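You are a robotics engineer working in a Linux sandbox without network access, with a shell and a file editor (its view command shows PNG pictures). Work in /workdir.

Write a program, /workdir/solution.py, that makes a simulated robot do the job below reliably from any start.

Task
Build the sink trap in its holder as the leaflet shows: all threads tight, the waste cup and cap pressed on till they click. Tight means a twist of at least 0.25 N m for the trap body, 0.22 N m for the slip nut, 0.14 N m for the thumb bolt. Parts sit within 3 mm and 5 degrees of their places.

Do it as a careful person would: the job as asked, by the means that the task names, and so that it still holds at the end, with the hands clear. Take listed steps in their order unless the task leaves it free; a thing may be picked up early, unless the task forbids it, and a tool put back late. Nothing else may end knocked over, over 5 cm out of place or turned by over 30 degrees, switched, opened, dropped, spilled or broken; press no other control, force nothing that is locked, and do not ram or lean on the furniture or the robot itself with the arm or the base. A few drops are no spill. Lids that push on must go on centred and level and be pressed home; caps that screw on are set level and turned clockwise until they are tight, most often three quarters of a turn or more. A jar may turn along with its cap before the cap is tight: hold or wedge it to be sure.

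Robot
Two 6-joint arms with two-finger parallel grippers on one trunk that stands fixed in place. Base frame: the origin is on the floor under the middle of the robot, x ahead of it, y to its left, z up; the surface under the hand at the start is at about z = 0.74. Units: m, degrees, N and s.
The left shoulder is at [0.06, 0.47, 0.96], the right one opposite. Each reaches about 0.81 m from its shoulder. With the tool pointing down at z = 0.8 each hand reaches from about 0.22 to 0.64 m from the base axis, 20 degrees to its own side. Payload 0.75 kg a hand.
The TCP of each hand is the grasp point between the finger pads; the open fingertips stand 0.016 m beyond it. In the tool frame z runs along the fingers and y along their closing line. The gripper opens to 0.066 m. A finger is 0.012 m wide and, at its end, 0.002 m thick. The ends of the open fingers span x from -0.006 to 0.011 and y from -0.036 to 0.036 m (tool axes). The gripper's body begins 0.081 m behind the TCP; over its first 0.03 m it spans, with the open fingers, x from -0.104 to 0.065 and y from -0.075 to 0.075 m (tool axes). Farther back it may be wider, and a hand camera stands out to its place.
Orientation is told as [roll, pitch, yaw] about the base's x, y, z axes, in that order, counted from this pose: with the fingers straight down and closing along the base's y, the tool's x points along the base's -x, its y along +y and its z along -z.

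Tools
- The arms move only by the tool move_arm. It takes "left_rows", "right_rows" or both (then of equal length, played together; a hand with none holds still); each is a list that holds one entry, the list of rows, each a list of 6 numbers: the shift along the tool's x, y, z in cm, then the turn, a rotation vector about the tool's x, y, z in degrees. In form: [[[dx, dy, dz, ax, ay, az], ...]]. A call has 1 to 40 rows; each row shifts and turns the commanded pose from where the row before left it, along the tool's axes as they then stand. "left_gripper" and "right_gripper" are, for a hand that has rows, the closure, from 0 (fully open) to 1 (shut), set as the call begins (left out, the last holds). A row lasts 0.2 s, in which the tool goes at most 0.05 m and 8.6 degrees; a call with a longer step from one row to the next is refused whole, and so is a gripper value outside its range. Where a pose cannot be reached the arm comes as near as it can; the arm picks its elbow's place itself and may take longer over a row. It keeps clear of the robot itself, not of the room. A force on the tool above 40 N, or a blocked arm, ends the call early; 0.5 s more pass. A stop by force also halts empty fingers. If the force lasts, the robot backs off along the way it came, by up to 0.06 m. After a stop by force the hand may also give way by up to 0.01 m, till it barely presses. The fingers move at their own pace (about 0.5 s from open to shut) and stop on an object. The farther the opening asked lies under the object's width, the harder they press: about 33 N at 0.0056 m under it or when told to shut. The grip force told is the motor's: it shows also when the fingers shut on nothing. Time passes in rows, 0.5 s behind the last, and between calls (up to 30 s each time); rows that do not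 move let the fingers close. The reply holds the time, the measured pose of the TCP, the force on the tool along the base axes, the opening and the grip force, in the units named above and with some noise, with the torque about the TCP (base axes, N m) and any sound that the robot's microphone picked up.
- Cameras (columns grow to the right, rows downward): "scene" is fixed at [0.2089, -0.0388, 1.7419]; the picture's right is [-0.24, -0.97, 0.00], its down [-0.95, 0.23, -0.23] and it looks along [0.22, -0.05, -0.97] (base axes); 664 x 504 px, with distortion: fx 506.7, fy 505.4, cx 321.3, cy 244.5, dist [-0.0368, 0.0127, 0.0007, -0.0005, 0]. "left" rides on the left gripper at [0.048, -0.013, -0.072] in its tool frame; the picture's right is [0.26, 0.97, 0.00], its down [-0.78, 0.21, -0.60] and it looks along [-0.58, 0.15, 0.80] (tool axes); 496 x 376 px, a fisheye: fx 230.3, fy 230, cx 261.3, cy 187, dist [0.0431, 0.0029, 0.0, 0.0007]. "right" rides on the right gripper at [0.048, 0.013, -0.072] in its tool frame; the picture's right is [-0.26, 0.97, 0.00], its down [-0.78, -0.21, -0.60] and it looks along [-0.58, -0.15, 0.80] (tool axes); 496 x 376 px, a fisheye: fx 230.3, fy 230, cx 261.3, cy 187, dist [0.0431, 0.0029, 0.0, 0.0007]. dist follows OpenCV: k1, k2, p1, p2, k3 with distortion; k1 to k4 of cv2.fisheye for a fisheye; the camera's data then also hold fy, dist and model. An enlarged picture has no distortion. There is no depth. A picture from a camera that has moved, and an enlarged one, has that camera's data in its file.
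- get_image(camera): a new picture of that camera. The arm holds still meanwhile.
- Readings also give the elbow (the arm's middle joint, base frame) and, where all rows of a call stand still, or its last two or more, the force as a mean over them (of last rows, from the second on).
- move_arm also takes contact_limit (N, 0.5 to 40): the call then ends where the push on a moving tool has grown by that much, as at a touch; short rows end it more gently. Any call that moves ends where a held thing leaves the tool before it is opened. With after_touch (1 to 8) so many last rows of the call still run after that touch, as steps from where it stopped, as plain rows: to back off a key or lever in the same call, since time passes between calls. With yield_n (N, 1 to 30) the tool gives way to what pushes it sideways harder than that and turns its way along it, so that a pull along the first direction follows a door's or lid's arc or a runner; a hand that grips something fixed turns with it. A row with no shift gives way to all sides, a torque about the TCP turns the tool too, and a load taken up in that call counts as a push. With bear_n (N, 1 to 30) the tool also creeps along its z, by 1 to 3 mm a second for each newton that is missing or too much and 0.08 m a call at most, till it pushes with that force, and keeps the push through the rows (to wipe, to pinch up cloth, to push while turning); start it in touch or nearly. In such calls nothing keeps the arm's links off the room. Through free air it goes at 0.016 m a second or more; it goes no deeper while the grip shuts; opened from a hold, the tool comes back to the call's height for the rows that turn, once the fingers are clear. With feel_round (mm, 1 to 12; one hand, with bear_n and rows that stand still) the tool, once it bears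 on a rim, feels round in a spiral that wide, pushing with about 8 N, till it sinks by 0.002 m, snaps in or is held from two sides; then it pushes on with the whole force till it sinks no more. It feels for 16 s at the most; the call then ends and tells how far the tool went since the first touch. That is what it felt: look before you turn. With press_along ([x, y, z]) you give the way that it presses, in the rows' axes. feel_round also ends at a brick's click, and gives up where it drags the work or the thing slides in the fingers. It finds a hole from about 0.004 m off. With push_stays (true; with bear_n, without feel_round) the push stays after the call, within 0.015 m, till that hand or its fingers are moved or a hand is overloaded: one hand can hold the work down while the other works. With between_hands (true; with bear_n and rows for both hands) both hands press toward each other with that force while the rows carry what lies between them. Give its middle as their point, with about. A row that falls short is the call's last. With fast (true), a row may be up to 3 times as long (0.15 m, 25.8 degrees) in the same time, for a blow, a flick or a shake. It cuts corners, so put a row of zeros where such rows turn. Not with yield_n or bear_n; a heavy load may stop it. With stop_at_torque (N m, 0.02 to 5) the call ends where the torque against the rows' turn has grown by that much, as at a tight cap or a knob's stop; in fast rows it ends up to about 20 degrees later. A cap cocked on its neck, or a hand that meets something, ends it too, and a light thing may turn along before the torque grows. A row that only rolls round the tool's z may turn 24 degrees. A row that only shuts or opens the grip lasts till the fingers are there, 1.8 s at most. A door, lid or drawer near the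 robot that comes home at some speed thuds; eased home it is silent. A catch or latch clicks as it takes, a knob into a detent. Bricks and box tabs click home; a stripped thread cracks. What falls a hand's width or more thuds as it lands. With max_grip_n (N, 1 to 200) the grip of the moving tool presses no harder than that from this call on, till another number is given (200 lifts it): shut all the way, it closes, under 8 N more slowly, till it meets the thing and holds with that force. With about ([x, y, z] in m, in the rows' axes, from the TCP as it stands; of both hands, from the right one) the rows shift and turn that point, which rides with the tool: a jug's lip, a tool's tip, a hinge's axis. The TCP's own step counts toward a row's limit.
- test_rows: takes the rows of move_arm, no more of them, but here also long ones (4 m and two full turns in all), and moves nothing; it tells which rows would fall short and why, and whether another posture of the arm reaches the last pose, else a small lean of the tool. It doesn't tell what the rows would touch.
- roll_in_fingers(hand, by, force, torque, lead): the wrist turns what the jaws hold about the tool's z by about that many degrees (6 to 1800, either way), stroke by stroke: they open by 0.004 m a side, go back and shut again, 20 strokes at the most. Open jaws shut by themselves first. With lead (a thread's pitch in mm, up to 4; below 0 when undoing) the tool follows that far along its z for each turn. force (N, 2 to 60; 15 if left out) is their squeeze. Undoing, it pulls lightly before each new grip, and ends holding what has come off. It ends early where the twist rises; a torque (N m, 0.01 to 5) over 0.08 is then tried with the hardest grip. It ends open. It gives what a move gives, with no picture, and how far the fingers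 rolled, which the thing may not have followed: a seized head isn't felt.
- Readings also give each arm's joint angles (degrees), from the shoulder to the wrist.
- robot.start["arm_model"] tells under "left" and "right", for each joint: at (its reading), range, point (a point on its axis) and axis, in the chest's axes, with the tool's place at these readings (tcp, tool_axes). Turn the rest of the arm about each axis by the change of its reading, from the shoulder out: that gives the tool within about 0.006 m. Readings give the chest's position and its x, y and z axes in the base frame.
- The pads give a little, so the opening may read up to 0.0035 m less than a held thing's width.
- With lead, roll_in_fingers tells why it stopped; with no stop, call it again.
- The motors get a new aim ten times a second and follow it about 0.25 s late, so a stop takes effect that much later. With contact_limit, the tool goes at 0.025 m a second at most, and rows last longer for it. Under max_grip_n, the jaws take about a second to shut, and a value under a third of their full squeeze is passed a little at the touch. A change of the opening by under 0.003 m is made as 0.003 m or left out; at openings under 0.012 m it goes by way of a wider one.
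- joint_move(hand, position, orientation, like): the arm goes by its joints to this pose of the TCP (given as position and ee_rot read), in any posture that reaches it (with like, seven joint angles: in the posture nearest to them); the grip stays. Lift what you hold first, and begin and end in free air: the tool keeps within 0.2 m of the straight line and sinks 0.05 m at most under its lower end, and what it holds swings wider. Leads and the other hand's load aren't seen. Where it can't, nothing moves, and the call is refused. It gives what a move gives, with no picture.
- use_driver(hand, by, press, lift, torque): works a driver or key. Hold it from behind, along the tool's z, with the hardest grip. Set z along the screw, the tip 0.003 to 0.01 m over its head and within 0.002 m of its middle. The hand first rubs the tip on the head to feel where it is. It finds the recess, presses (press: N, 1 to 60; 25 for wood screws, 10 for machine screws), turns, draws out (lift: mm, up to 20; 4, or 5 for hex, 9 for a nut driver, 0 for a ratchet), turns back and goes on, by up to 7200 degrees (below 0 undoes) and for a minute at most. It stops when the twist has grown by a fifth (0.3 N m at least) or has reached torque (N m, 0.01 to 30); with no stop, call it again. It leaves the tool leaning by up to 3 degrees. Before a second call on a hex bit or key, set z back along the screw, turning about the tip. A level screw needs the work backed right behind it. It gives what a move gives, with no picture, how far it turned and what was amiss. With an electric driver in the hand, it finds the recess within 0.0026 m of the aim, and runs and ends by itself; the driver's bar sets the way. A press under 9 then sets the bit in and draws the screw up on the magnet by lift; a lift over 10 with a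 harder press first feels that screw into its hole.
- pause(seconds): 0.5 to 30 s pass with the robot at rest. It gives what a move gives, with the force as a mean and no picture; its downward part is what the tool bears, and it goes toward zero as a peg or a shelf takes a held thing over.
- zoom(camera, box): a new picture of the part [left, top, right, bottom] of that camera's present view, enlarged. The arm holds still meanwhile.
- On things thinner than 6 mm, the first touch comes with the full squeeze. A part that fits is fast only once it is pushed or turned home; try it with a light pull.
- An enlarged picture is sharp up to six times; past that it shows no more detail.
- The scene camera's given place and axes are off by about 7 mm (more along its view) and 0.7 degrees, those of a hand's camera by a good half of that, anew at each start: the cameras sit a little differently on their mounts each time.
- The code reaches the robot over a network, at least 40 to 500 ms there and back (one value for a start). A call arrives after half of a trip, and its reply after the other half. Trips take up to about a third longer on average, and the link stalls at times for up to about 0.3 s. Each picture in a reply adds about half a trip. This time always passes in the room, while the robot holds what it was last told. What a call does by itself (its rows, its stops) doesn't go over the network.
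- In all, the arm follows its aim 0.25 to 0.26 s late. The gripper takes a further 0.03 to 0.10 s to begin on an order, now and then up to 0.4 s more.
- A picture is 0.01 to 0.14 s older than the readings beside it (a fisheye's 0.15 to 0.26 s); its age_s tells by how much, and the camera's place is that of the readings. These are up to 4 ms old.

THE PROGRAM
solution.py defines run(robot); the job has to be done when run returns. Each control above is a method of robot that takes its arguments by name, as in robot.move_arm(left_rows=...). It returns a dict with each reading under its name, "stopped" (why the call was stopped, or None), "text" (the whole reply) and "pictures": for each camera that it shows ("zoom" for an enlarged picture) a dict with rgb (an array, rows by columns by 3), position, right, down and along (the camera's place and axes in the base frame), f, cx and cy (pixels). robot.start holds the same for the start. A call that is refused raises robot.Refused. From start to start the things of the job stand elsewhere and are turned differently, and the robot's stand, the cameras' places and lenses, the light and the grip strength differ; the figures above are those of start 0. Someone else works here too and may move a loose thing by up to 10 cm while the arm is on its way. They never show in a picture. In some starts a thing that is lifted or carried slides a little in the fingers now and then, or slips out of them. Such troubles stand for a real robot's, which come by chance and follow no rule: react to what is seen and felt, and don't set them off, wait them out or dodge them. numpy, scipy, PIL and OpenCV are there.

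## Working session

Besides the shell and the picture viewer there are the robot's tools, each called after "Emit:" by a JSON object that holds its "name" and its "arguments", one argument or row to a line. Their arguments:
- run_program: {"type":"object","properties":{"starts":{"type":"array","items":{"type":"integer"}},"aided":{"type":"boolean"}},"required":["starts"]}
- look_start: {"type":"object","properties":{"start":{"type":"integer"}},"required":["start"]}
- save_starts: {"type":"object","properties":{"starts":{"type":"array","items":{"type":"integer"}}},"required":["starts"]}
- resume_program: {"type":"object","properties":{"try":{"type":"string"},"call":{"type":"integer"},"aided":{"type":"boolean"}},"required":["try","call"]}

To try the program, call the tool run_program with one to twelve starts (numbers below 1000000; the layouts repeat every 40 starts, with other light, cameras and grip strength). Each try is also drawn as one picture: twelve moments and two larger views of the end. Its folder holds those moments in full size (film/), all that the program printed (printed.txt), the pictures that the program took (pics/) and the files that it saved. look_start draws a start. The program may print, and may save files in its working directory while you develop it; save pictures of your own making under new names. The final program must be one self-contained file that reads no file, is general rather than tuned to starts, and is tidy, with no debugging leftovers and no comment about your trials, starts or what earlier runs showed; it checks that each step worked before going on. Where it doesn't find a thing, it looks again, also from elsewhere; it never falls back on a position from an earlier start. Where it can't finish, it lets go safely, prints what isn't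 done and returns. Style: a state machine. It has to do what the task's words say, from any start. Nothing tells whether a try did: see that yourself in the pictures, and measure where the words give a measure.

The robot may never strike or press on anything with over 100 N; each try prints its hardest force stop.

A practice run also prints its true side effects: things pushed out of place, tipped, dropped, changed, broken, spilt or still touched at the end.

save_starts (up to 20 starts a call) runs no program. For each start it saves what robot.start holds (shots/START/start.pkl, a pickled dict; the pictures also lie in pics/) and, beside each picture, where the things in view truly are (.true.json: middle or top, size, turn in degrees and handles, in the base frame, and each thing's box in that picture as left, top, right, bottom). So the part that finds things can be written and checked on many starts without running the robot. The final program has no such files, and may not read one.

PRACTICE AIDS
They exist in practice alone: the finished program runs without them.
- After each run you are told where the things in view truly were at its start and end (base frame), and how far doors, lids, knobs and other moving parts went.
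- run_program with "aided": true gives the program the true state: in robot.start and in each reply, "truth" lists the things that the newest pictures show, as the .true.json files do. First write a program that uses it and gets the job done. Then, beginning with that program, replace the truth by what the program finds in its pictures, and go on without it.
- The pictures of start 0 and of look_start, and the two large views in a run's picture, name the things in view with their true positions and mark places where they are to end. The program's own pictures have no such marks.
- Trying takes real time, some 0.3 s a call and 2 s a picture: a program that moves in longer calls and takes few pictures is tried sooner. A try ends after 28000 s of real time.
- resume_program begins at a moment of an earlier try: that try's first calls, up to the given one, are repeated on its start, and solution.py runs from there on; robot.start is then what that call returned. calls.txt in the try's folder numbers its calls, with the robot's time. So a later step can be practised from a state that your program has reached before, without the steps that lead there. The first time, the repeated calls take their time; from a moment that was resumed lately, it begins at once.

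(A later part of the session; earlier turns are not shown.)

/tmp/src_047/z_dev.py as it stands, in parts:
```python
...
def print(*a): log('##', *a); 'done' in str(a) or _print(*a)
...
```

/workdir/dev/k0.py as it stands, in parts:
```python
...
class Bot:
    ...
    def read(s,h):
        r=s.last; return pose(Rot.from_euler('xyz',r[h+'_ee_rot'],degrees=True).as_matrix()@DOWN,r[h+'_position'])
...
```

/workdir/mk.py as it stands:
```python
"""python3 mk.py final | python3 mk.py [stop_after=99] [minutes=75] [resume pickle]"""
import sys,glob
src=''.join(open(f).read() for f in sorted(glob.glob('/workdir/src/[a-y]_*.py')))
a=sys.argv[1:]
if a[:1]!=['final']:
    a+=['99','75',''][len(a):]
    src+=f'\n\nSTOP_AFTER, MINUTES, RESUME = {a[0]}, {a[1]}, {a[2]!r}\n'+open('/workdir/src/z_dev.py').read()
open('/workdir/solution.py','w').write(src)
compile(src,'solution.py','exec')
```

```bash
cd /workdir && sed -n 1801,2180p solution.py
```

```text
            for way in np.flatnonzero(staged.min(0) < ahead):
                ahead[way], next_rests[way] = staged[:, way].min(), rests[staged[:, way].argmin()]
        alike, way = np.unravel_index(np.argmin(taking + ahead), taking.shape)
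        (arm, grip, held), turned = ways[way], part.alike(pose)[alike]
        if not np.isfinite(taking[alike, way] + ahead[way]):
            return None
        return Pick(part, arm, grip, spun_like(turned, pose), turned @ held, next_rests[way])

    def clearing(self, part):
        """A pick that takes away the neighbour which keeps the hands from a part, or None."""
        world = self.world
        point = part.middle(world.loose[part.name].pose)[:3, 3]
        neighbours = list(world.without(part).loose.values())
        for thing in sorted(neighbours, key=lambda thing: clearance(point, 0, [thing], enough=1.0))[:3]:
            if Planner(world.without(thing), self.arms).pick(part):
                pick = self.pick(PARTS[thing.name], away_from=[point, world.holder.pose[:3, 3]])
                if pick:
                    return pick
        return None

    # Turning parts

    def sweep(self, arms, part, grip, others=()):
        """The best arm, pitch and range of headings for going round a part that is in the trap."""
        headings, sweeps = circle(72), []
        for arm, pitch, flip in product(arms, np.array(FROM_THE_TOP[:6]) * DEG, (0, np.pi)):
            tools = self.world.axis() @ shift(z=part.seat * MM) @ grip.tool(headings, pitch, flip)
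            costs = self.costs(arm, tools, backed(tools, STAND_OFF), grip.opening, self.world.trap, others)
            for steps in range(6, 25, 2):
                windows = np.array([np.roll(costs, step) for step in range(steps + 1)])
                total = (windows.max(0) + windows.mean(0)) / 2 + 3 * 24 / steps + 1.5 * (flip > 0)
                sweeps.append(Sweep(arm, pitch, flip, headings[total.argmin()], steps * 5 * DEG, total.min()))
        return min(sweeps, key=lambda sweep: sweep.cost)

    def steadying(self, part):
        """For turning a part with one hand while the other holds the waste cup: sweep, helper, helper's grasp."""
        cup = PARTS["waste cup"]
        held = cup.grips[1].tool(circle(36)[:, None], np.array([52, 60, 68, 80, 90]) * DEG).reshape(-1, 4, 4)
        held = shift(z=cup.seat * MM) @ np.vstack([held, held @ shift(*PAD) @ rz(np.pi) @ shift(*-PAD)])
        tools, plans = self.world.axis() @ held, []
        for arm, helper in permutations(self.arms):
            costs = self.costs(helper, tools, backed(tools, STAND_OFF), FULL_OPENING, self.world.trap,
                               steepest=150 * DEG)
            for k in np.argsort(costs)[:12:2]:
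                if np.isfinite(costs[k]):
                    sweep = self.sweep([arm], part, part.grips[0], [helper.body(helper.solve(tools[k]))])
                    plans.append((costs[k] + sweep.cost, sweep, helper, held[k]))
        if not any(np.isfinite(plan[0]) for plan in plans):
            raise Setback("there is no room for both hands at the trap")
        return min(plans, key=itemgetter(0))[1:]

    # Getting about

    def viewpoint(self, point, distances, arms):
        """The arm and the tool pose from which a point is seen most easily."""
        aimed = shift(*point) @ hand_pose(circle(24)[:, None], np.array([8, 20, 32, 44]) * DEG)
        tools = np.vstack([backed(aimed, distance).reshape(-1, 4, 4) for distance in distances])
        costs = np.array([self.costs(arm, tools, tools, FULL_OPENING, margin=40 * MM) for arm in arms])
        costs += 8 * norm(tools[:, :3, 3] - point)
        if not np.isfinite(costs.min()):
            raise Setback("no hand can get a look at the place")
        which, best = np.unravel_index(costs.argmin(), costs.shape)
        return arms[which], tools[best]

    def way_out(self, arm):
        """Where the hand goes to get clear of the work: back along its fingers or else up; with a load, up."""
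        lowest = apply(arm.carried().pose, arm.load.shape.skin)[:, 2].min() if arm.load else arm.pad[2]
        lifted = raised(arm.tool, max(self.world.top_near(arm.pad) + 30 * MM - lowest, 10 * MM))
        ways = np.array([lifted] if arm.load else [backed(arm.tool, STAND_OFF), lifted, backed(arm.tool, 30 * MM)])
        others = [other.body() for other in self.arms if other is not arm]
        joints = arm.solve(ways)
        costs = np.minimum(strain(joints), 30) + np.where(np.isfinite(joints).all(1), 6 * np.arange(len(ways)), np.inf)
        costs += np.minimum(self.crowding(*arm.balls(np.nan_to_num(joints), arm.width), (), others), 60)
        return ways[costs.argmin()]

    def route(self, arm, goal, width):
        """Joint postures that lead the arm, its load and its fingers at this width clear of everything to the goal."""
        if not np.isfinite(goal).all():
            raise Setback(f"the {arm.side} arm cannot reach so far")
        others = [other.body() for other in self.arms if other is not arm]
        ends = [arm.joints, goal]
        vias = [arm.solve(raised(arm.tool_at(end), height)) for end in ends for height in (0.05, 0.12, 0.22)]
        vias += [np.r_[end[0], np.array([-20, 100, 0, 70, 0]) * DEG] for end in ends]
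        stops = ends + [via for via in vias if np.isfinite(strain(via))]

        def length(start, end):
            return norm((stops[end] - stops[start]) * (1, 1, 1, 0.4, 0.4, 0.4)) + 0.1

        @cache
        def risk(start, end):
            path = np.linspace(stops[start], stops[end], 2 + int(length(start, end) / (2.5 * DEG)))[1:]
            margin = (35 if arm.has_bearings else 45) * MM
            return self.crowding(*arm.balls(path, width, loaded=True), (), others, margin).sum() / 4

        def total(measure, path):
            return sum(map(measure, path, path[1:]))

        paths = [(0, *between, 1) for count in range(4) for between in permutations(range(2, len(stops)), count)]
        least, best = np.inf, None
        for path in sorted(paths, key=partial(total, length)):
            if total(length, path) < least and total(length, path) + total(risk, path) < least:
                least, best = total(length, path) + total(risk, path), path
        if best is None:
            raise Setback(f"the {arm.side} arm finds no free way")
        return [stops[stop] for stop in best[1:]]


def parking(arm, eye):
    """The arm's resting posture beside the board, and the one that hides least from the scene camera."""
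    inward = -np.sign(SHOULDERS[arm.side][1])
    postures = [backward(arm.side, shift(0.40, -0.52 * inward, 1.02) @ hand_pose(0.0, 10 * DEG))]
    postures += [np.array([waist * inward, -25, 115, 0, 90, 0]) * DEG for waist in (0, -60, 80)]
    rays = unit(np.c_[grid(np.linspace(0.26, 0.66, 9), np.linspace(-0.48, 0.36, 18)), np.full(162, BOARD_TOP)] - eye)
    centres, radii = arm.balls(np.array(postures), FULL_OPENING)
    covered = (norm(np.cross((centres - eye)[:, :, None], rays)) < radii[:, None] + 10 * MM).any(1).sum(1)
    return postures[0], postures[np.argmin(covered + np.arange(len(postures)) * 1.5)]


# ------------------------------------------------------------------------------------------- hands

EMPTY_WIDTH = 0.8 * MM
HOVER = 30  # mm over the trap's mouth at which a part arrives
SINKING_PLAY = 2.7  # mm by which the sticking joints may leave a free hand too high
NUDGES = np.array([(0, 0), (0, 0), (1.6, 0), (-1.6, 0), (0, 1.2), (0, -1.2), (3.2, 0), (-3.2, 0)]) * MM
THREAD_PUSH = np.r_[0, 0, 0, -3 * UP]
TURN_STEP = 7 * DEG
PRESS_FORCES = (8, 14, 20, 24, 27)


@dataclass
class Progress:
    """What has happened so far to the part that is being put in."""
    setbacks: int = 0
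    searches: int = 0
    replans: int = 0
    stagings: int = 0
    clearings: int = 0
    turned: float = 0.0
    tightenings: int = 0
    pokes: int = 0
    clicked: bool = False

    @property
    def fast(self):
        """Whether the part can no longer be lifted off the trap."""
        return self.clicked or self.turned > np.pi


class Hands:
    """The moves that the steps are made of."""

    def __init__(self, link, world):
        self.link, self.world = link, world
        self.arms = [Arm(link, side) for side in SHOULDERS]
        self.planner = Planner(world, self.arms)
        self.parkings = {arm.side: parking(arm, View.of(link.robot.start["pictures"]["scene"]).eye)
                         for arm in self.arms}

    # Getting about and looking

    def other(self, arm):
        return self.arms[1 - self.arms.index(arm)]

    def go(self, arm, tool, opening=None):
        arm.travel(self.planner.route(arm, arm.solve(tool), max(arm.width, opening or 0)), opening=opening)

    def park(self, arm, out_of_sight=False):
        posture = self.parkings[arm.side][out_of_sight]
        if abs(arm.joints - posture).max() > 5 * DEG:
            arm.travel(self.planner.route(arm, posture, arm.width))

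    def look(self, arm, focus=None, doubt=()):
        return look(arm.picture(), arm, self.other(arm), self.world, focus, doubt)

    def finds(self, arm, thing, doubt, leniency):
        """Whether a look shows a loose thing. The farther it seems to be off, the clearer it has to show."""
        before, fit = thing.pose, self.look(arm, thing, doubt)
        quality = fit.quality([thing])
        if quality < SURE_FIT:
            quality = fit_afresh(fit.view, self.world, thing, quality, [arm.gripper()])
        surprise = min(norm((thing.pose - before)[:3, 3]) / (12 * MM), 1)
        return quality > max(0.6 + 0.14 * surprise - leniency, FAIR_FIT)

    def look_at_trap(self, arm, focus=None, doubt=()):
        fit = self.look(arm, focus, doubt)
        built = [thing for thing in self.world.trap if thing is not focus]
        if fit.quality([self.world.holder, *built]) < POOR_FIT or (len(built) > 2 and fit.quality(built) < FAIR_FIT):
            raise Setback("the trap is not where it was")
        return fit

    def face(self, point, distances, arms):
        """Brings one of the arms' cameras over a point, with the other arm out of the way. Gives that arm."""
        arm, tool = self.planner.viewpoint(point, distances, arms)
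        self.park(self.other(arm))
        self.go(arm, tool, None if arm.load else FULL_OPENING)
        return arm

    def take_bearings(self, arm, scatter):
        """A first look at the holder and the board, from a safe distance."""
        point = self.world.holder.pose[:3, 3] + np.r_[RANDOM.normal(0, scatter, 2), 0]
        self.face(point + UP * (self.world.top_near(point) - point[2]) / 2, (0.13, 0.17, 0.21), [arm])
        if not (arm.calibrated or arm.load):
            arm.calibrate()
        self.look_at_trap(arm)

    def release(self, arm, opening):
        arm.let_go(opening)
        arm.load = None
        arm.glide(self.planner.way_out(arm), free=False)

    def get_clear(self):
        """Opens the hands that carry nothing and draws them back from the work, the upper one first."""
        for arm in sorted(self.arms, key=lambda arm: -arm.pad[2]):
            if arm.load and arm.width > EMPTY_WIDTH:
                arm.glide(self.planner.way_out(arm), free=False)
            elif arm.load or arm.pad[2] < self.world.top_near(arm.pad) + 20 * MM:
                self.release(arm, min(arm.width + 16 * MM, FULL_OPENING))
        self.world.steadied = False

    def sighting(self, arm, thing, doubt, expected):
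        """The pose in which a look shows the trap's newest part, or None. Other parts' rims can pass for its edges."""
        world, part = self.world, PARTS[thing.name]
        fit, blockers = self.look_at_trap(arm, thing, doubt), [arm.gripper(), *world.trap[:-1]]
        if part.toppled:
            pose = best_rival(fit.view, thing, part.toppled_poses(world.axis(but=thing)), blockers, (3, 1.5), lead=3)
            if pose is not thing.pose and shows_colour(fit.view, part, pose, blockers):
                return pose
        bars = (GOOD_FIT, FAIR_FIT) if shows_colour(fit.view, part, thing.pose, blockers) else (np.inf, SURE_FIT)
        return thing.pose if fit.quality([thing]) > bars[expected] else None

    def examine(self, arm, part):
        """Looks up to three times for the part in the trap; `arm` may be looking at it already.

        Gives whether most looks show it to sit right, and its pose, which is None if it is not there.
        A part that no hand has put there takes one look more.
        """
        world, known, right, wrong = self.world, self.world.in_trap(part), [], []
        level, yaw = (world.levels[part.name], yaw_of(known.pose)) if known else (part.seat * MM, 0.0)
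        try:
            for attempt, doubt in enumerate(((2, 1, 2), (5, 2, 4), (10, 4, 8))):
                world.put_in_trap(part, level, yaw)
                thing = world.in_trap(part)
                if attempt or not arm:
                    point = part.middle(thing.pose)[:3, 3] + RANDOM.normal(0, 8 * MM, 3)
                    arm = self.face(point, (0.07, 0.1, 0.13), self.arms)
                pose = self.sighting(arm, thing, doubt, expected=bool(known))
                if pose is not None:
                    (right if part.sits_right(inverse(world.axis(but=thing)) @ pose, level) else wrong).append(pose)
                if len(right) > len(wrong) + (not known):
                    known, yaw = thing, yaw_of(pose)
                    return True, pose
            return False, [None, *right, *wrong][-1]
        finally:
            world.take_from_trap(part)
            if known:
                world.put_in_trap(part, level, yaw)

    # Carrying

    def check_load(self, arm, view, least_fit=FAIR_FIT, lead=0.0):
        if arm.width < EMPTY_WIDTH:
            raise Setback("it has left the fingers")
        if fit_load(view, arm, self.world, lead) < least_fit:
            raise Setback("it does not sit in the fingers as it should")

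    def close_in(self, arm, tool):
        """Brings the open fingers round what they are to hold."""
        for _ in range(2):
            arm.settle(backed(tool, 12 * MM), 1.5 * MM, tries=3)
            arm.settle(tool, MM, tries=4, free=False)
            if arm.miss(tool) < 1.8 * MM:
                break

    def lift(self, arm, thing, grip):
        """Shuts the fingers on a loose part and lifts it."""
        arm.squeeze(0, rows=5)
        width = arm.width
        if not grip.holds(width):
            self.release(arm, grip.opening)
            del self.world.loose[thing.name]
            raise Setback(f"the fingers closed to {width / MM:.0f} mm on it")
        arm.load = Thing(thing.name, thing.shape, inverse(arm.tool) @ self.world.loose.pop(thing.name).pose)
        arm.glide(self.planner.way_out(arm))
        self.check_load(arm, arm.picture())

    def put_down(self, arm, part, rest):
        self.go(arm, raised(rest, 35 * MM) @ inverse(arm.load.pose))
        for height in (12 * MM, -0.5 * MM):
            view = arm.picture()
            with suppress(Setback):
                look(view, arm, self.other(arm), self.world)
            self.check_load(arm, view, least_fit=0)
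            arm.settle(raised(rest, height) @ inverse(arm.load.pose), 1.2 * MM, tries=3, free=height > 0)
        self.world.note_loose(part, self.world.rested(part, arm.carried().pose, 15))
        self.release(arm, min(arm.width + 16 * MM, FULL_OPENING))

    def align(self, arm, goal, tolerance):
        """Moves and looks in turn till the load is seen to be at its goal, which each look renews."""
        for _ in range(3):
            arm.settle(goal(), tolerance, tries=3)
            self.check_load(arm, self.look_at_trap(arm).view, lead=PARTS[arm.load.name].sliding_lead)
            if arm.miss(goal()) < 2 * tolerance:
                break
        arm.settle(goal(), tolerance, tries=4)

    def sinks_to(self, arm, tool, within=SINKING_PLAY):
        """Lowers the load, and tells whether it got there, give or take some millimetres."""
        for _ in range(3):
            arm.glide(tool, step=4 * MM, free=False)
            short = (arm.pad[2] - apply(tool, PAD)[2]) / MM
            if short < SINKING_PLAY:
                break
        return short < within

    def enter(self, arm, part, spin):
        """Brings the load over the trap and lowers it as far as it goes without force.

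        Where it catches, it is tried again with a nudge along or across the hand's heading.
        """
        def tool(level, nudge=(0, 0)):
            pose = self.world.axis() @ shift(z=level * MM) @ rz(spin) @ inverse(arm.load.pose)
            return shift(*(nudge[0] * np.cross(pose[:3, 1], UP) + nudge[1] * pose[:3, 1])) @ pose

        self.go(arm, tool(part.mouth + HOVER))
        self.align(arm, partial(tool, part.mouth + HOVER), 4 * MM)
        for nudge in NUDGES:
            self.align(arm, partial(tool, part.mouth + 12), 1.5 * MM)
            self.align(arm, partial(tool, part.mouth + 4, nudge), 0.7 * MM)
            levels = np.arange(part.mouth - 5, part.entry + 1.5, -12)
            if (all(self.sinks_to(arm, tool(level, nudge)) for level in levels)
                    and self.sinks_to(arm, tool(part.entry, nudge), max((part.mouth - part.entry) / 2, 4.5))):
                return
        raise Setback("it does not go in")

    # Pressing and screwing

    def press(self, arm, part, progress):
        """Pushes down harder and harder till the part clicks or the fingers slide."""
        height = arm.pad[2]
        for force in PRESS_FORCES:
            arm.push_down(force)
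            progress.clicked = any("snap" in sound or "click" in sound for sound in self.link.sounds)
            if progress.clicked:
                self.world.put_in_trap(part, part.seat * MM, 0.0)
            if progress.clicked or height - arm.pad[2] > 9 * MM:
                break

    def reach_in(self, arm, tool, opening):
        """Brings the fingers to a pose on the trap, which each look renews."""
        self.go(arm, backed(tool(), STAND_OFF), opening)
        self.look_at_trap(arm)
        arm.glide(backed(tool(), 28 * MM))
        self.look_at_trap(arm)
        self.close_in(arm, tool())

    def poke(self, part, progress):
        """Presses a part that sits loosely in the trap home with the fingertips."""
        def tool():
            return self.world.axis() @ shift(z=part.entry * MM + 4 * MM) @ held

        ways = [(arm, held) for arm in self.arms for held in grasps(part, part.poke)]
        costs = [self.planner.entering_costs(arm, part, held[None], part.poke.width * MM) for arm, held in ways]
        best = np.argmin([cost.min() for _, cost in costs])
        (arm, held), (spins, cost) = ways[best], costs[best]
        held = rz(spins[cost.argmin()]) @ held
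        self.park(self.other(arm))
        self.reach_in(arm, tool, part.poke.width * MM)
        arm.glide(raised(tool(), -6 * MM), free=False)
        self.press(arm, part, progress)
        progress.pokes += 1
        arm.send([arm.aim_for(arm.joints)] * 3)
        arm.glide(raised(tool(), 8 * MM), free=False)
        self.release(arm, FULL_OPENING)
        return arm

    def centre(self, part):
        """Shuts the fingers gently round a ring that hangs askew, from three sides, so that it drops into place."""
        def tool(turn=0.0):
            held = part.poke.tool(sweep.start - turn, sweep.pitch, sweep.flip)
            return self.world.axis() @ shift(z=part.seat * MM) @ held
```

```bash
cd /workdir && sed -n 2181,2540p solution.py
```

```text
        sweep = self.planner.sweep(self.arms, part, part.poke)
        arm = sweep.arm
        self.park(self.other(arm))
        self.reach_in(arm, tool, FULL_OPENING)
        for turn in np.linspace(0, min(sweep.span, np.pi / 2), 3):
            arm.settle(tool(turn), 1.2 * MM, tries=3, free=False)
            arm.squeeze(0, force=8, rows=6)
            arm.let_go(FULL_OPENING)
        self.release(arm, FULL_OPENING)
        return arm

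    def start_thread(self, arm, part, progress):
        """Gives the part that the fingers hold on its thread a first turn."""
        axis, turns = self.world.axis(), np.arange(6) * TURN_STEP
        arm.push_down(3)
        path = arm.solve(axis @ rz(-turns) @ inverse(axis) @ arm.tool)
        reach = np.cumprod(np.isfinite(strain(path[1:]))).sum()
        arm.follow(path[:reach + 1], wrench=THREAD_PUSH)
        self.run_down(part, progress, turns[reach])

    def steady(self, arm, held):
        """Takes hold of the waste cup, so that it cannot turn."""
        self.reach_in(arm, lambda: self.world.axis() @ held, FULL_OPENING)
        arm.squeeze(0, rows=5)
        self.world.steadied = True
        if not PARTS["waste cup"].grips[1].holds(arm.width):
            raise Setback("the helping hand has no hold on the waste cup")

    def run_down(self, part, progress, turn):
        """Notes that a part went farther down its thread."""
        progress.turned += turn
        share = min(progress.turned / (part.turns * 2 * np.pi), 1)
        yaw = yaw_of(self.world.in_trap(part).pose) - turn
        self.world.put_in_trap(part, (part.entry + (part.seat - part.entry) * share) * MM, yaw)

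    def tighten(self, part, sweep, progress):
        """Turns a part clockwise, stroke by stroke, and tells whether its twist has grown well beyond tight.

        The joints' friction shows in the twist, so a first stroke with open fingers learns it at each heading.
        While the thread runs free the grip is so light that it would slip; near the end the hand turns by steps.
        """
        arm, grip = sweep.arm, part.grips[0]
        turns = np.linspace(0, sweep.span, int(sweep.span / TURN_STEP) + 2)
        every, end, twists = list(range(1, len(turns))), part.turns * 2 * np.pi, []

        def tool(turn=0.0):
            level = self.world.axis() @ shift(z=self.world.levels[part.name])
            return level @ grip.tool(sweep.start - turn, sweep.pitch, sweep.flip)

        def stroke(stops, height=0.0):
            """Turns the hand from stop to stop, and yields each with the twist felt there."""
            path = arm.solve(raised(tool(turns), height))
            for last, stop in zip((0, *stops), stops):
                arm.follow(path[last + 1:stop + 1], wrench=THREAD_PUSH)
                yield stop, arm.twist_felt

        self.reach_in(arm, lambda: raised(tool(), 5 * MM), grip.opening)
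        friction, stop = dict(stroke(every, 5 * MM)), every[-1]
        for count in range(int((max(end - progress.turned, end / 2) + 4 * np.pi) / sweep.span)):
            arm.follow(arm.solve(raised(tool(turns[stop - 1::-1]), 2 * MM)))
            if count % 2 == 0:
                self.look_at_trap(arm, self.world.in_trap(part), (0.2, 0.4, 1.0))
            arm.settle(tool(), 1.2 * MM, tries=3, free=False)
            stepping = progress.turned + sweep.span > end or sum(twists[-1:]) > 0.6 * part.tight
            arm.squeeze(0, 200 if stepping else 3 * part.tight / grip.width / MM, rows=5)
            if not grip.holds(arm.width):
                raise Setback(f"the fingers closed to {arm.width / MM:.0f} mm on it")
            for stop, twist in stroke(every if stepping else every[-1:]):
                twists.append(twist - friction[stop])
                if is_tight(twists, part.tight):
                    break
            arm.let_go(grip.opening)
            self.run_down(part, progress, turns[stop])
            if is_tight(twists, part.tight):
                break
        self.release(arm, grip.opening)
        return is_tight(twists, part.tight)


def is_tight(twists, tight):
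    """Whether the twist has gone well beyond tight, or has stayed high while the hardest grip slips.

    It is read with the hand at rest, when it has eased from its peak.
    """
    bars = {1: max(tight + 0.12, 0.3), 3: tight + 0.07, 8: tight + 0.02, 36: 0.7 * tight}
    return any(len(twists) >= count and np.mean(twists[-count:]) > least for count, least in bars.items())


# --------------------------------------------------------------------------------------------- job

MOST_SETBACKS = 9  # for one part


class Job:
    """The state machine. Each state is a method that returns the next one, or None at the end."""

    def __init__(self, robot):
        self.link, self.world = Link(robot), World()
        self.hands = Hands(self.link, self.world)
        self.planner = self.hands.planner
        self.todo, self.progress = list(STEPS), Progress()
        self.board_found = False
        self.pick = None
        self.arm = None  # the one that last worked at the trap and still looks at it

    @property
    def part(self):
        return self.todo[0]

    def run(self, state):
        while state:
            try:
                state = state()
            except Exception as setback:  # whatever went wrong, the hands have to get clear and try again
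                print(f"{self.part.name if self.todo else 'at the end'}: {setback}")
                self.progress.setbacks += 1
                state = self.recover if self.progress.setbacks <= MOST_SETBACKS and self.todo else self.give_up

    def prepare(self):
        """Takes both arms off the board, and finds how their cameras sit."""
        for arm in self.hands.arms:
            arm.jump(self.hands.parkings[arm.side][0])
            arm.calibrate()
        return self.survey

    def survey(self):
        """Finds the board, the holder, the leaflet and the loose parts with the scene camera."""
        world, area, first = self.world, self.search_area(), self.world.scene_mending is None
        for arm in self.hands.arms:
            if first:
                arm.travel([self.hands.parkings[arm.side][1]])
            else:
                self.hands.park(arm, out_of_sight=True)
        if not self.board_found:
            size = View.of(self.link.robot.start["pictures"]["scene"]).size
            world.board.pose = blue_board(self.link.zoom("scene", (0, 0, *size)))
        corners = np.array([(x, y, z) for z, x, y in product((0, 0.08), area[:, 0], area[::-1, 1])])
        view, self.board_found = stitched_view(self.link, apply(world.board.pose, corners)), False
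        locate_board(view, world)
        self.board_found = True
        if first:
            world.holder.pose = world.board.pose
            locate_leaflet(view, world)
        locate_holder(view, world)
        forget_moved(view, world)
        find_parts(view, world, self.unplaced(), area)
        world.sort_rings()
        if self.progress.setbacks % 3 == 2:  # the scene camera may be misled, so the hands' cameras get a turn
            world.loose.pop(self.part.name, None)
        return self.plan

    def search_area(self):
        return WORK_AREA + np.array([(-0.02, -0.08), (0.02, 0.08)]) * min(self.progress.searches, 2)

    def unplaced(self):
        elsewhere = [thing.name for thing in (*self.world.trap, *(arm.load for arm in self.hands.arms if arm.load))]
        return [part for part in self.todo if part.name not in elsewhere]

    def spot(self, arm, part, point, reach):
        """Looks for a part round a point with a hand's camera, and tells whether it is there."""
        near = np.clip(self.world.area_round(point, reach), *self.search_area())
        find_parts(arm.picture(), self.world, [part], near, [arm.gripper()])
        return part.name in self.world.loose

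    def search(self):
        """Looks for the part with the hands' cameras: where it was last seen, then all over the table.

        A ring that stays lost is replaced by the other one, and sought again when that one's turn comes.
        """
        area, last = self.search_area(), self.world.last_loose.get(self.part.name)
        twins = [thing for thing in self.world.loose.values() if thing.shape is self.part.shape]
        if twins and self.progress.searches > 1:
            self.world.note_loose(self.part, self.world.loose.pop(twins[0].name).pose)
            return self.plan
        self.progress.searches += 1
        spots = grid(np.linspace(*area[:, 0], 5)[1::2], np.linspace(*area[:, 1], 9)[1::2])
        points = list(apply(self.world.board.pose, np.c_[RANDOM.normal(spots, 15 * MM), np.zeros(len(spots))]))
        for point in ([last.pose[:3, 3]] if last else []) + points:
            with suppress(Setback):
                if self.spot(self.hands.face(point, (0.14, 0.2, 0.26), self.hands.arms), self.part, point, 0.16):
                    return self.plan
        raise Setback("it is nowhere to be seen")

    def plan(self):
        """Decides how to go on with the part."""
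        for arm in self.hands.arms:
            if not arm.has_bearings:
                self.hands.take_bearings(arm, 10 * MM * self.progress.setbacks)
        if self.pick and self.pick.arm.load:
            well_held = fit_load(self.pick.arm.picture(), self.pick.arm, self.world) > FAIR_FIT
            return self.insert if well_held and self.progress.setbacks % 2 and self.pick.rest is None else self.stage
        if self.part.name not in self.world.loose:
            return self.inspect
        self.pick = self.planner.pick(self.part, 1.5 * self.progress.setbacks, self.progress.stagings)
        return self.take if self.pick else self.make_room

    def make_room(self):
        """No hand gets at the part, so the neighbour that is in the way has to go elsewhere."""
        self.progress.clearings += 1
        self.pick = self.planner.clearing(self.part) if self.progress.clearings < 7 else None
        if not self.pick:
            raise Setback("no hand can take it from where it lies")
        return self.take

    def take(self):
        """Homes in on a part, grips it and lifts it. If it lies otherwise than it seemed, plans anew."""
        pick, arm = self.pick, self.pick.arm
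        thing, held = self.world.loose[pick.part.name], inverse(pick.pose) @ pick.tool
        thing.pose, self.arm = pick.pose, None
        planned_cost = self.planner.cost_of(pick, pick.tool)
        self.hands.park(self.hands.other(arm))
        self.hands.go(arm, backed(pick.tool, STAND_OFF), pick.grip.opening)
        for doubt, distance in (((8, 3), 28 * MM), ((3, 1.5), None)):
            if not self.hands.finds(arm, thing, doubt, leniency=0.03 * self.progress.setbacks):
                return self.look_around
            tool = spun_like(thing.pose, pick.pose) @ held
            cost = self.planner.cost_of(pick, tool)
            if (cost > planned_cost + 2 or norm((tool - pick.tool)[:3, 3]) > 15 * MM) and self.progress.replans < 3:
                self.progress.replans += 1
                arm.glide(backed(pick.tool, STAND_OFF))
                return self.plan
            if not np.isfinite(cost):
                raise Setback("the hand cannot get at it")
            if distance:
                arm.glide(backed(tool, distance))
        self.hands.close_in(arm, tool)
        self.hands.lift(arm, thing, pick.grip)
        self.progress.replans = 0
        return self.insert if pick.rest is None else self.stage

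    def look_around(self):
        """The part is not where it was. The scene camera gets the first try to find it, the hand's the next."""
        arm, part = self.pick.arm, self.pick.part
        point = self.world.loose.pop(part.name).pose[:3, 3]
        arm.glide(backed(self.pick.tool, STAND_OFF))
        self.progress.replans += 1
        if self.progress.setbacks and self.progress.replans < 6 and self.spot(arm, part, point, 0.08):
            return self.plan
        raise Setback("it is not where it was")

    def stage(self):
        """Puts a part down where it can be taken in a better way, or where it is out of the way."""
        arm, part = self.pick.arm, self.pick.part
        self.hands.park(self.hands.other(arm))
        self.hands.put_down(arm, part, self.planner.put_down(arm, part, self.pick.rest))
        self.progress.stagings += part is self.part
        if self.progress.stagings > 3:
            raise Setback("it has been put down too often")
        return self.plan

    def insert(self):
        """Brings the part into the trap; a thread gets its first turn and a push fit its push."""
        part, arm = self.part, self.pick.arm
        spins, costs = self.planner.entering_costs(arm, part, inverse(arm.load.pose)[None], arm.width, LEEWAY)
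        if not np.isfinite(costs.min()):
            return self.stage
        self.hands.park(self.hands.other(arm))
        self.link.sounds.clear()
        self.hands.enter(arm, part, spins[costs.argmin()])
        level = part.seat if part.joining in ("set", "drop") else part.entry
        self.world.put_in_trap(part, level * MM, yaw_of(arm.carried().pose))
        arm.load, self.progress.turned = None, 0.0
        if part.joining == "screw":
            self.hands.start_thread(arm, part, self.progress)
        elif part.joining == "press":
            self.hands.press(arm, part, self.progress)
        self.hands.release(arm, self.pick.grip.opening)
        self.arm = arm
        return self.inspect

    def inspect(self):
        """Looks how the part sits in the trap, and decides what is left to do with it."""
        part, world, progress = self.part, self.world, self.progress
        was_put_in, arm, self.arm = world.in_trap(part), self.arm, None
        sits_right, pose = self.hands.examine(arm, part)
        if pose is None and not was_put_in:
            return self.search
        hangs = part.joining == "drop" and pose is not None and not sits_right
        if hangs and progress.pokes < 2 and norm(apply(inverse(world.axis()), pose[:3, 3])[:2]) < 5 * MM:
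            return self.centre
        if not (sits_right or progress.fast):
            world.take_from_trap(part)
            if pose is not None:
                world.note_loose(part, pose)
        if not (sits_right or (progress.fast and progress.setbacks > 1)):
            raise Setback("it is not seen to sit right")
        home = sits_right and pose[2, 3] - BOARD_TOP < (part.entry + part.seat) / 2 * MM
        if part.joining == "screw" and progress.tightenings < (1 if home else 2):
            return self.screw
        if part.joining == "press" and not (progress.clicked or (home and progress.pokes > 1)):
            return self.press
        return self.tick_off

    def screw(self):
        part, hands = self.part, self.hands
        if part.steadied:
            sweep, helper, held = self.planner.steadying(part)
            hands.park(sweep.arm)
            hands.steady(helper, held)
        else:
            sweep = self.planner.sweep(hands.arms, part, part.grips[0])
            hands.park(hands.other(sweep.arm))
        tight = hands.tighten(part, sweep, self.progress)
        self.progress.tightenings += tight
        if part.steadied:
            hands.release(helper, FULL_OPENING)
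            self.world.steadied = False
        if not tight:
            raise Setback("it does not get tight")
        self.arm = sweep.arm
        return self.inspect

    def press(self):
        self.arm = self.hands.poke(self.part, self.progress)
        if not self.progress.clicked:
            raise Setback("it does not click")
        return self.inspect

    def centre(self):
        self.world.put_in_trap(self.part, self.part.seat * MM, 0.0)
        self.progress.pokes += 1
        self.arm = self.hands.centre(self.part)
        return self.inspect

    def tick_off(self):
        """Notes that the part is in its place, and turns to the next one."""
        part, self.progress = self.todo.pop(0), Progress()
        self.world.put_in_trap(part, part.seat * MM, yaw_of(self.world.in_trap(part).pose))
        print(f"{part.name}: done")
        if not self.todo:
            return self.finish
        return self.plan if self.part.name in self.world.loose else self.survey

    def recover(self):
        """Brings the hands into free air and begins again with a look at everything."""
        self.arm = None
        self.hands.get_clear()
        return self.survey

    def finish(self):
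        for arm in self.hands.arms:
            self.hands.park(arm)
        print("The sink trap is built.")

    def give_up(self):
        """Puts down what a hand holds, gets clear and says what is left."""
        for action in (self.hands.get_clear, self.unload, *(partial(self.hands.park, arm) for arm in self.hands.arms)):
            with suppress(Exception):
                action()
        print("Not done:", ", ".join(part.name for part in self.todo) or "taking the arms back")

    def unload(self):
        if self.pick and self.pick.arm.load:
            self.stage()


def run(robot):
    job = Job(robot)
    job.run(job.prepare)
```

```bash
cd /workdir && python3 - <<'E'
import re,glob
for f in glob.glob('src/*.py'):
    s=open(f).read()
    t=s.rstrip('\n')+'\n'
    if t!=s: print(f); open(f,'w').write(t)
E
python3 mk.py final; python3 - <<'E'
import re
s=open('/workdir/solution.py').read()
print([s[:m.start()].count('\n') for m in re.finditer(r'\n{4,}',s)])
E
python3 test/lint.py | tail -3; awk 'length>120' solution.py | wc -l; python3 -c "import solution; print('ok')"; md5sum solution.py; cp solution.py /tmp/solution_047.py
```

```text
src/i_hands.py
src/b_shapes.py
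src/a_geometry.py
src/e_parts.py
src/c_vision.py
src/d_arm.py
src/h_planning.py
src/g_looking.py
src/f_seeing.py
[]
unused globals []
unused methods []
unknown attrs []
0
ok
85db82506adf1b27fa30cf54c0ec5cba  solution.py
```

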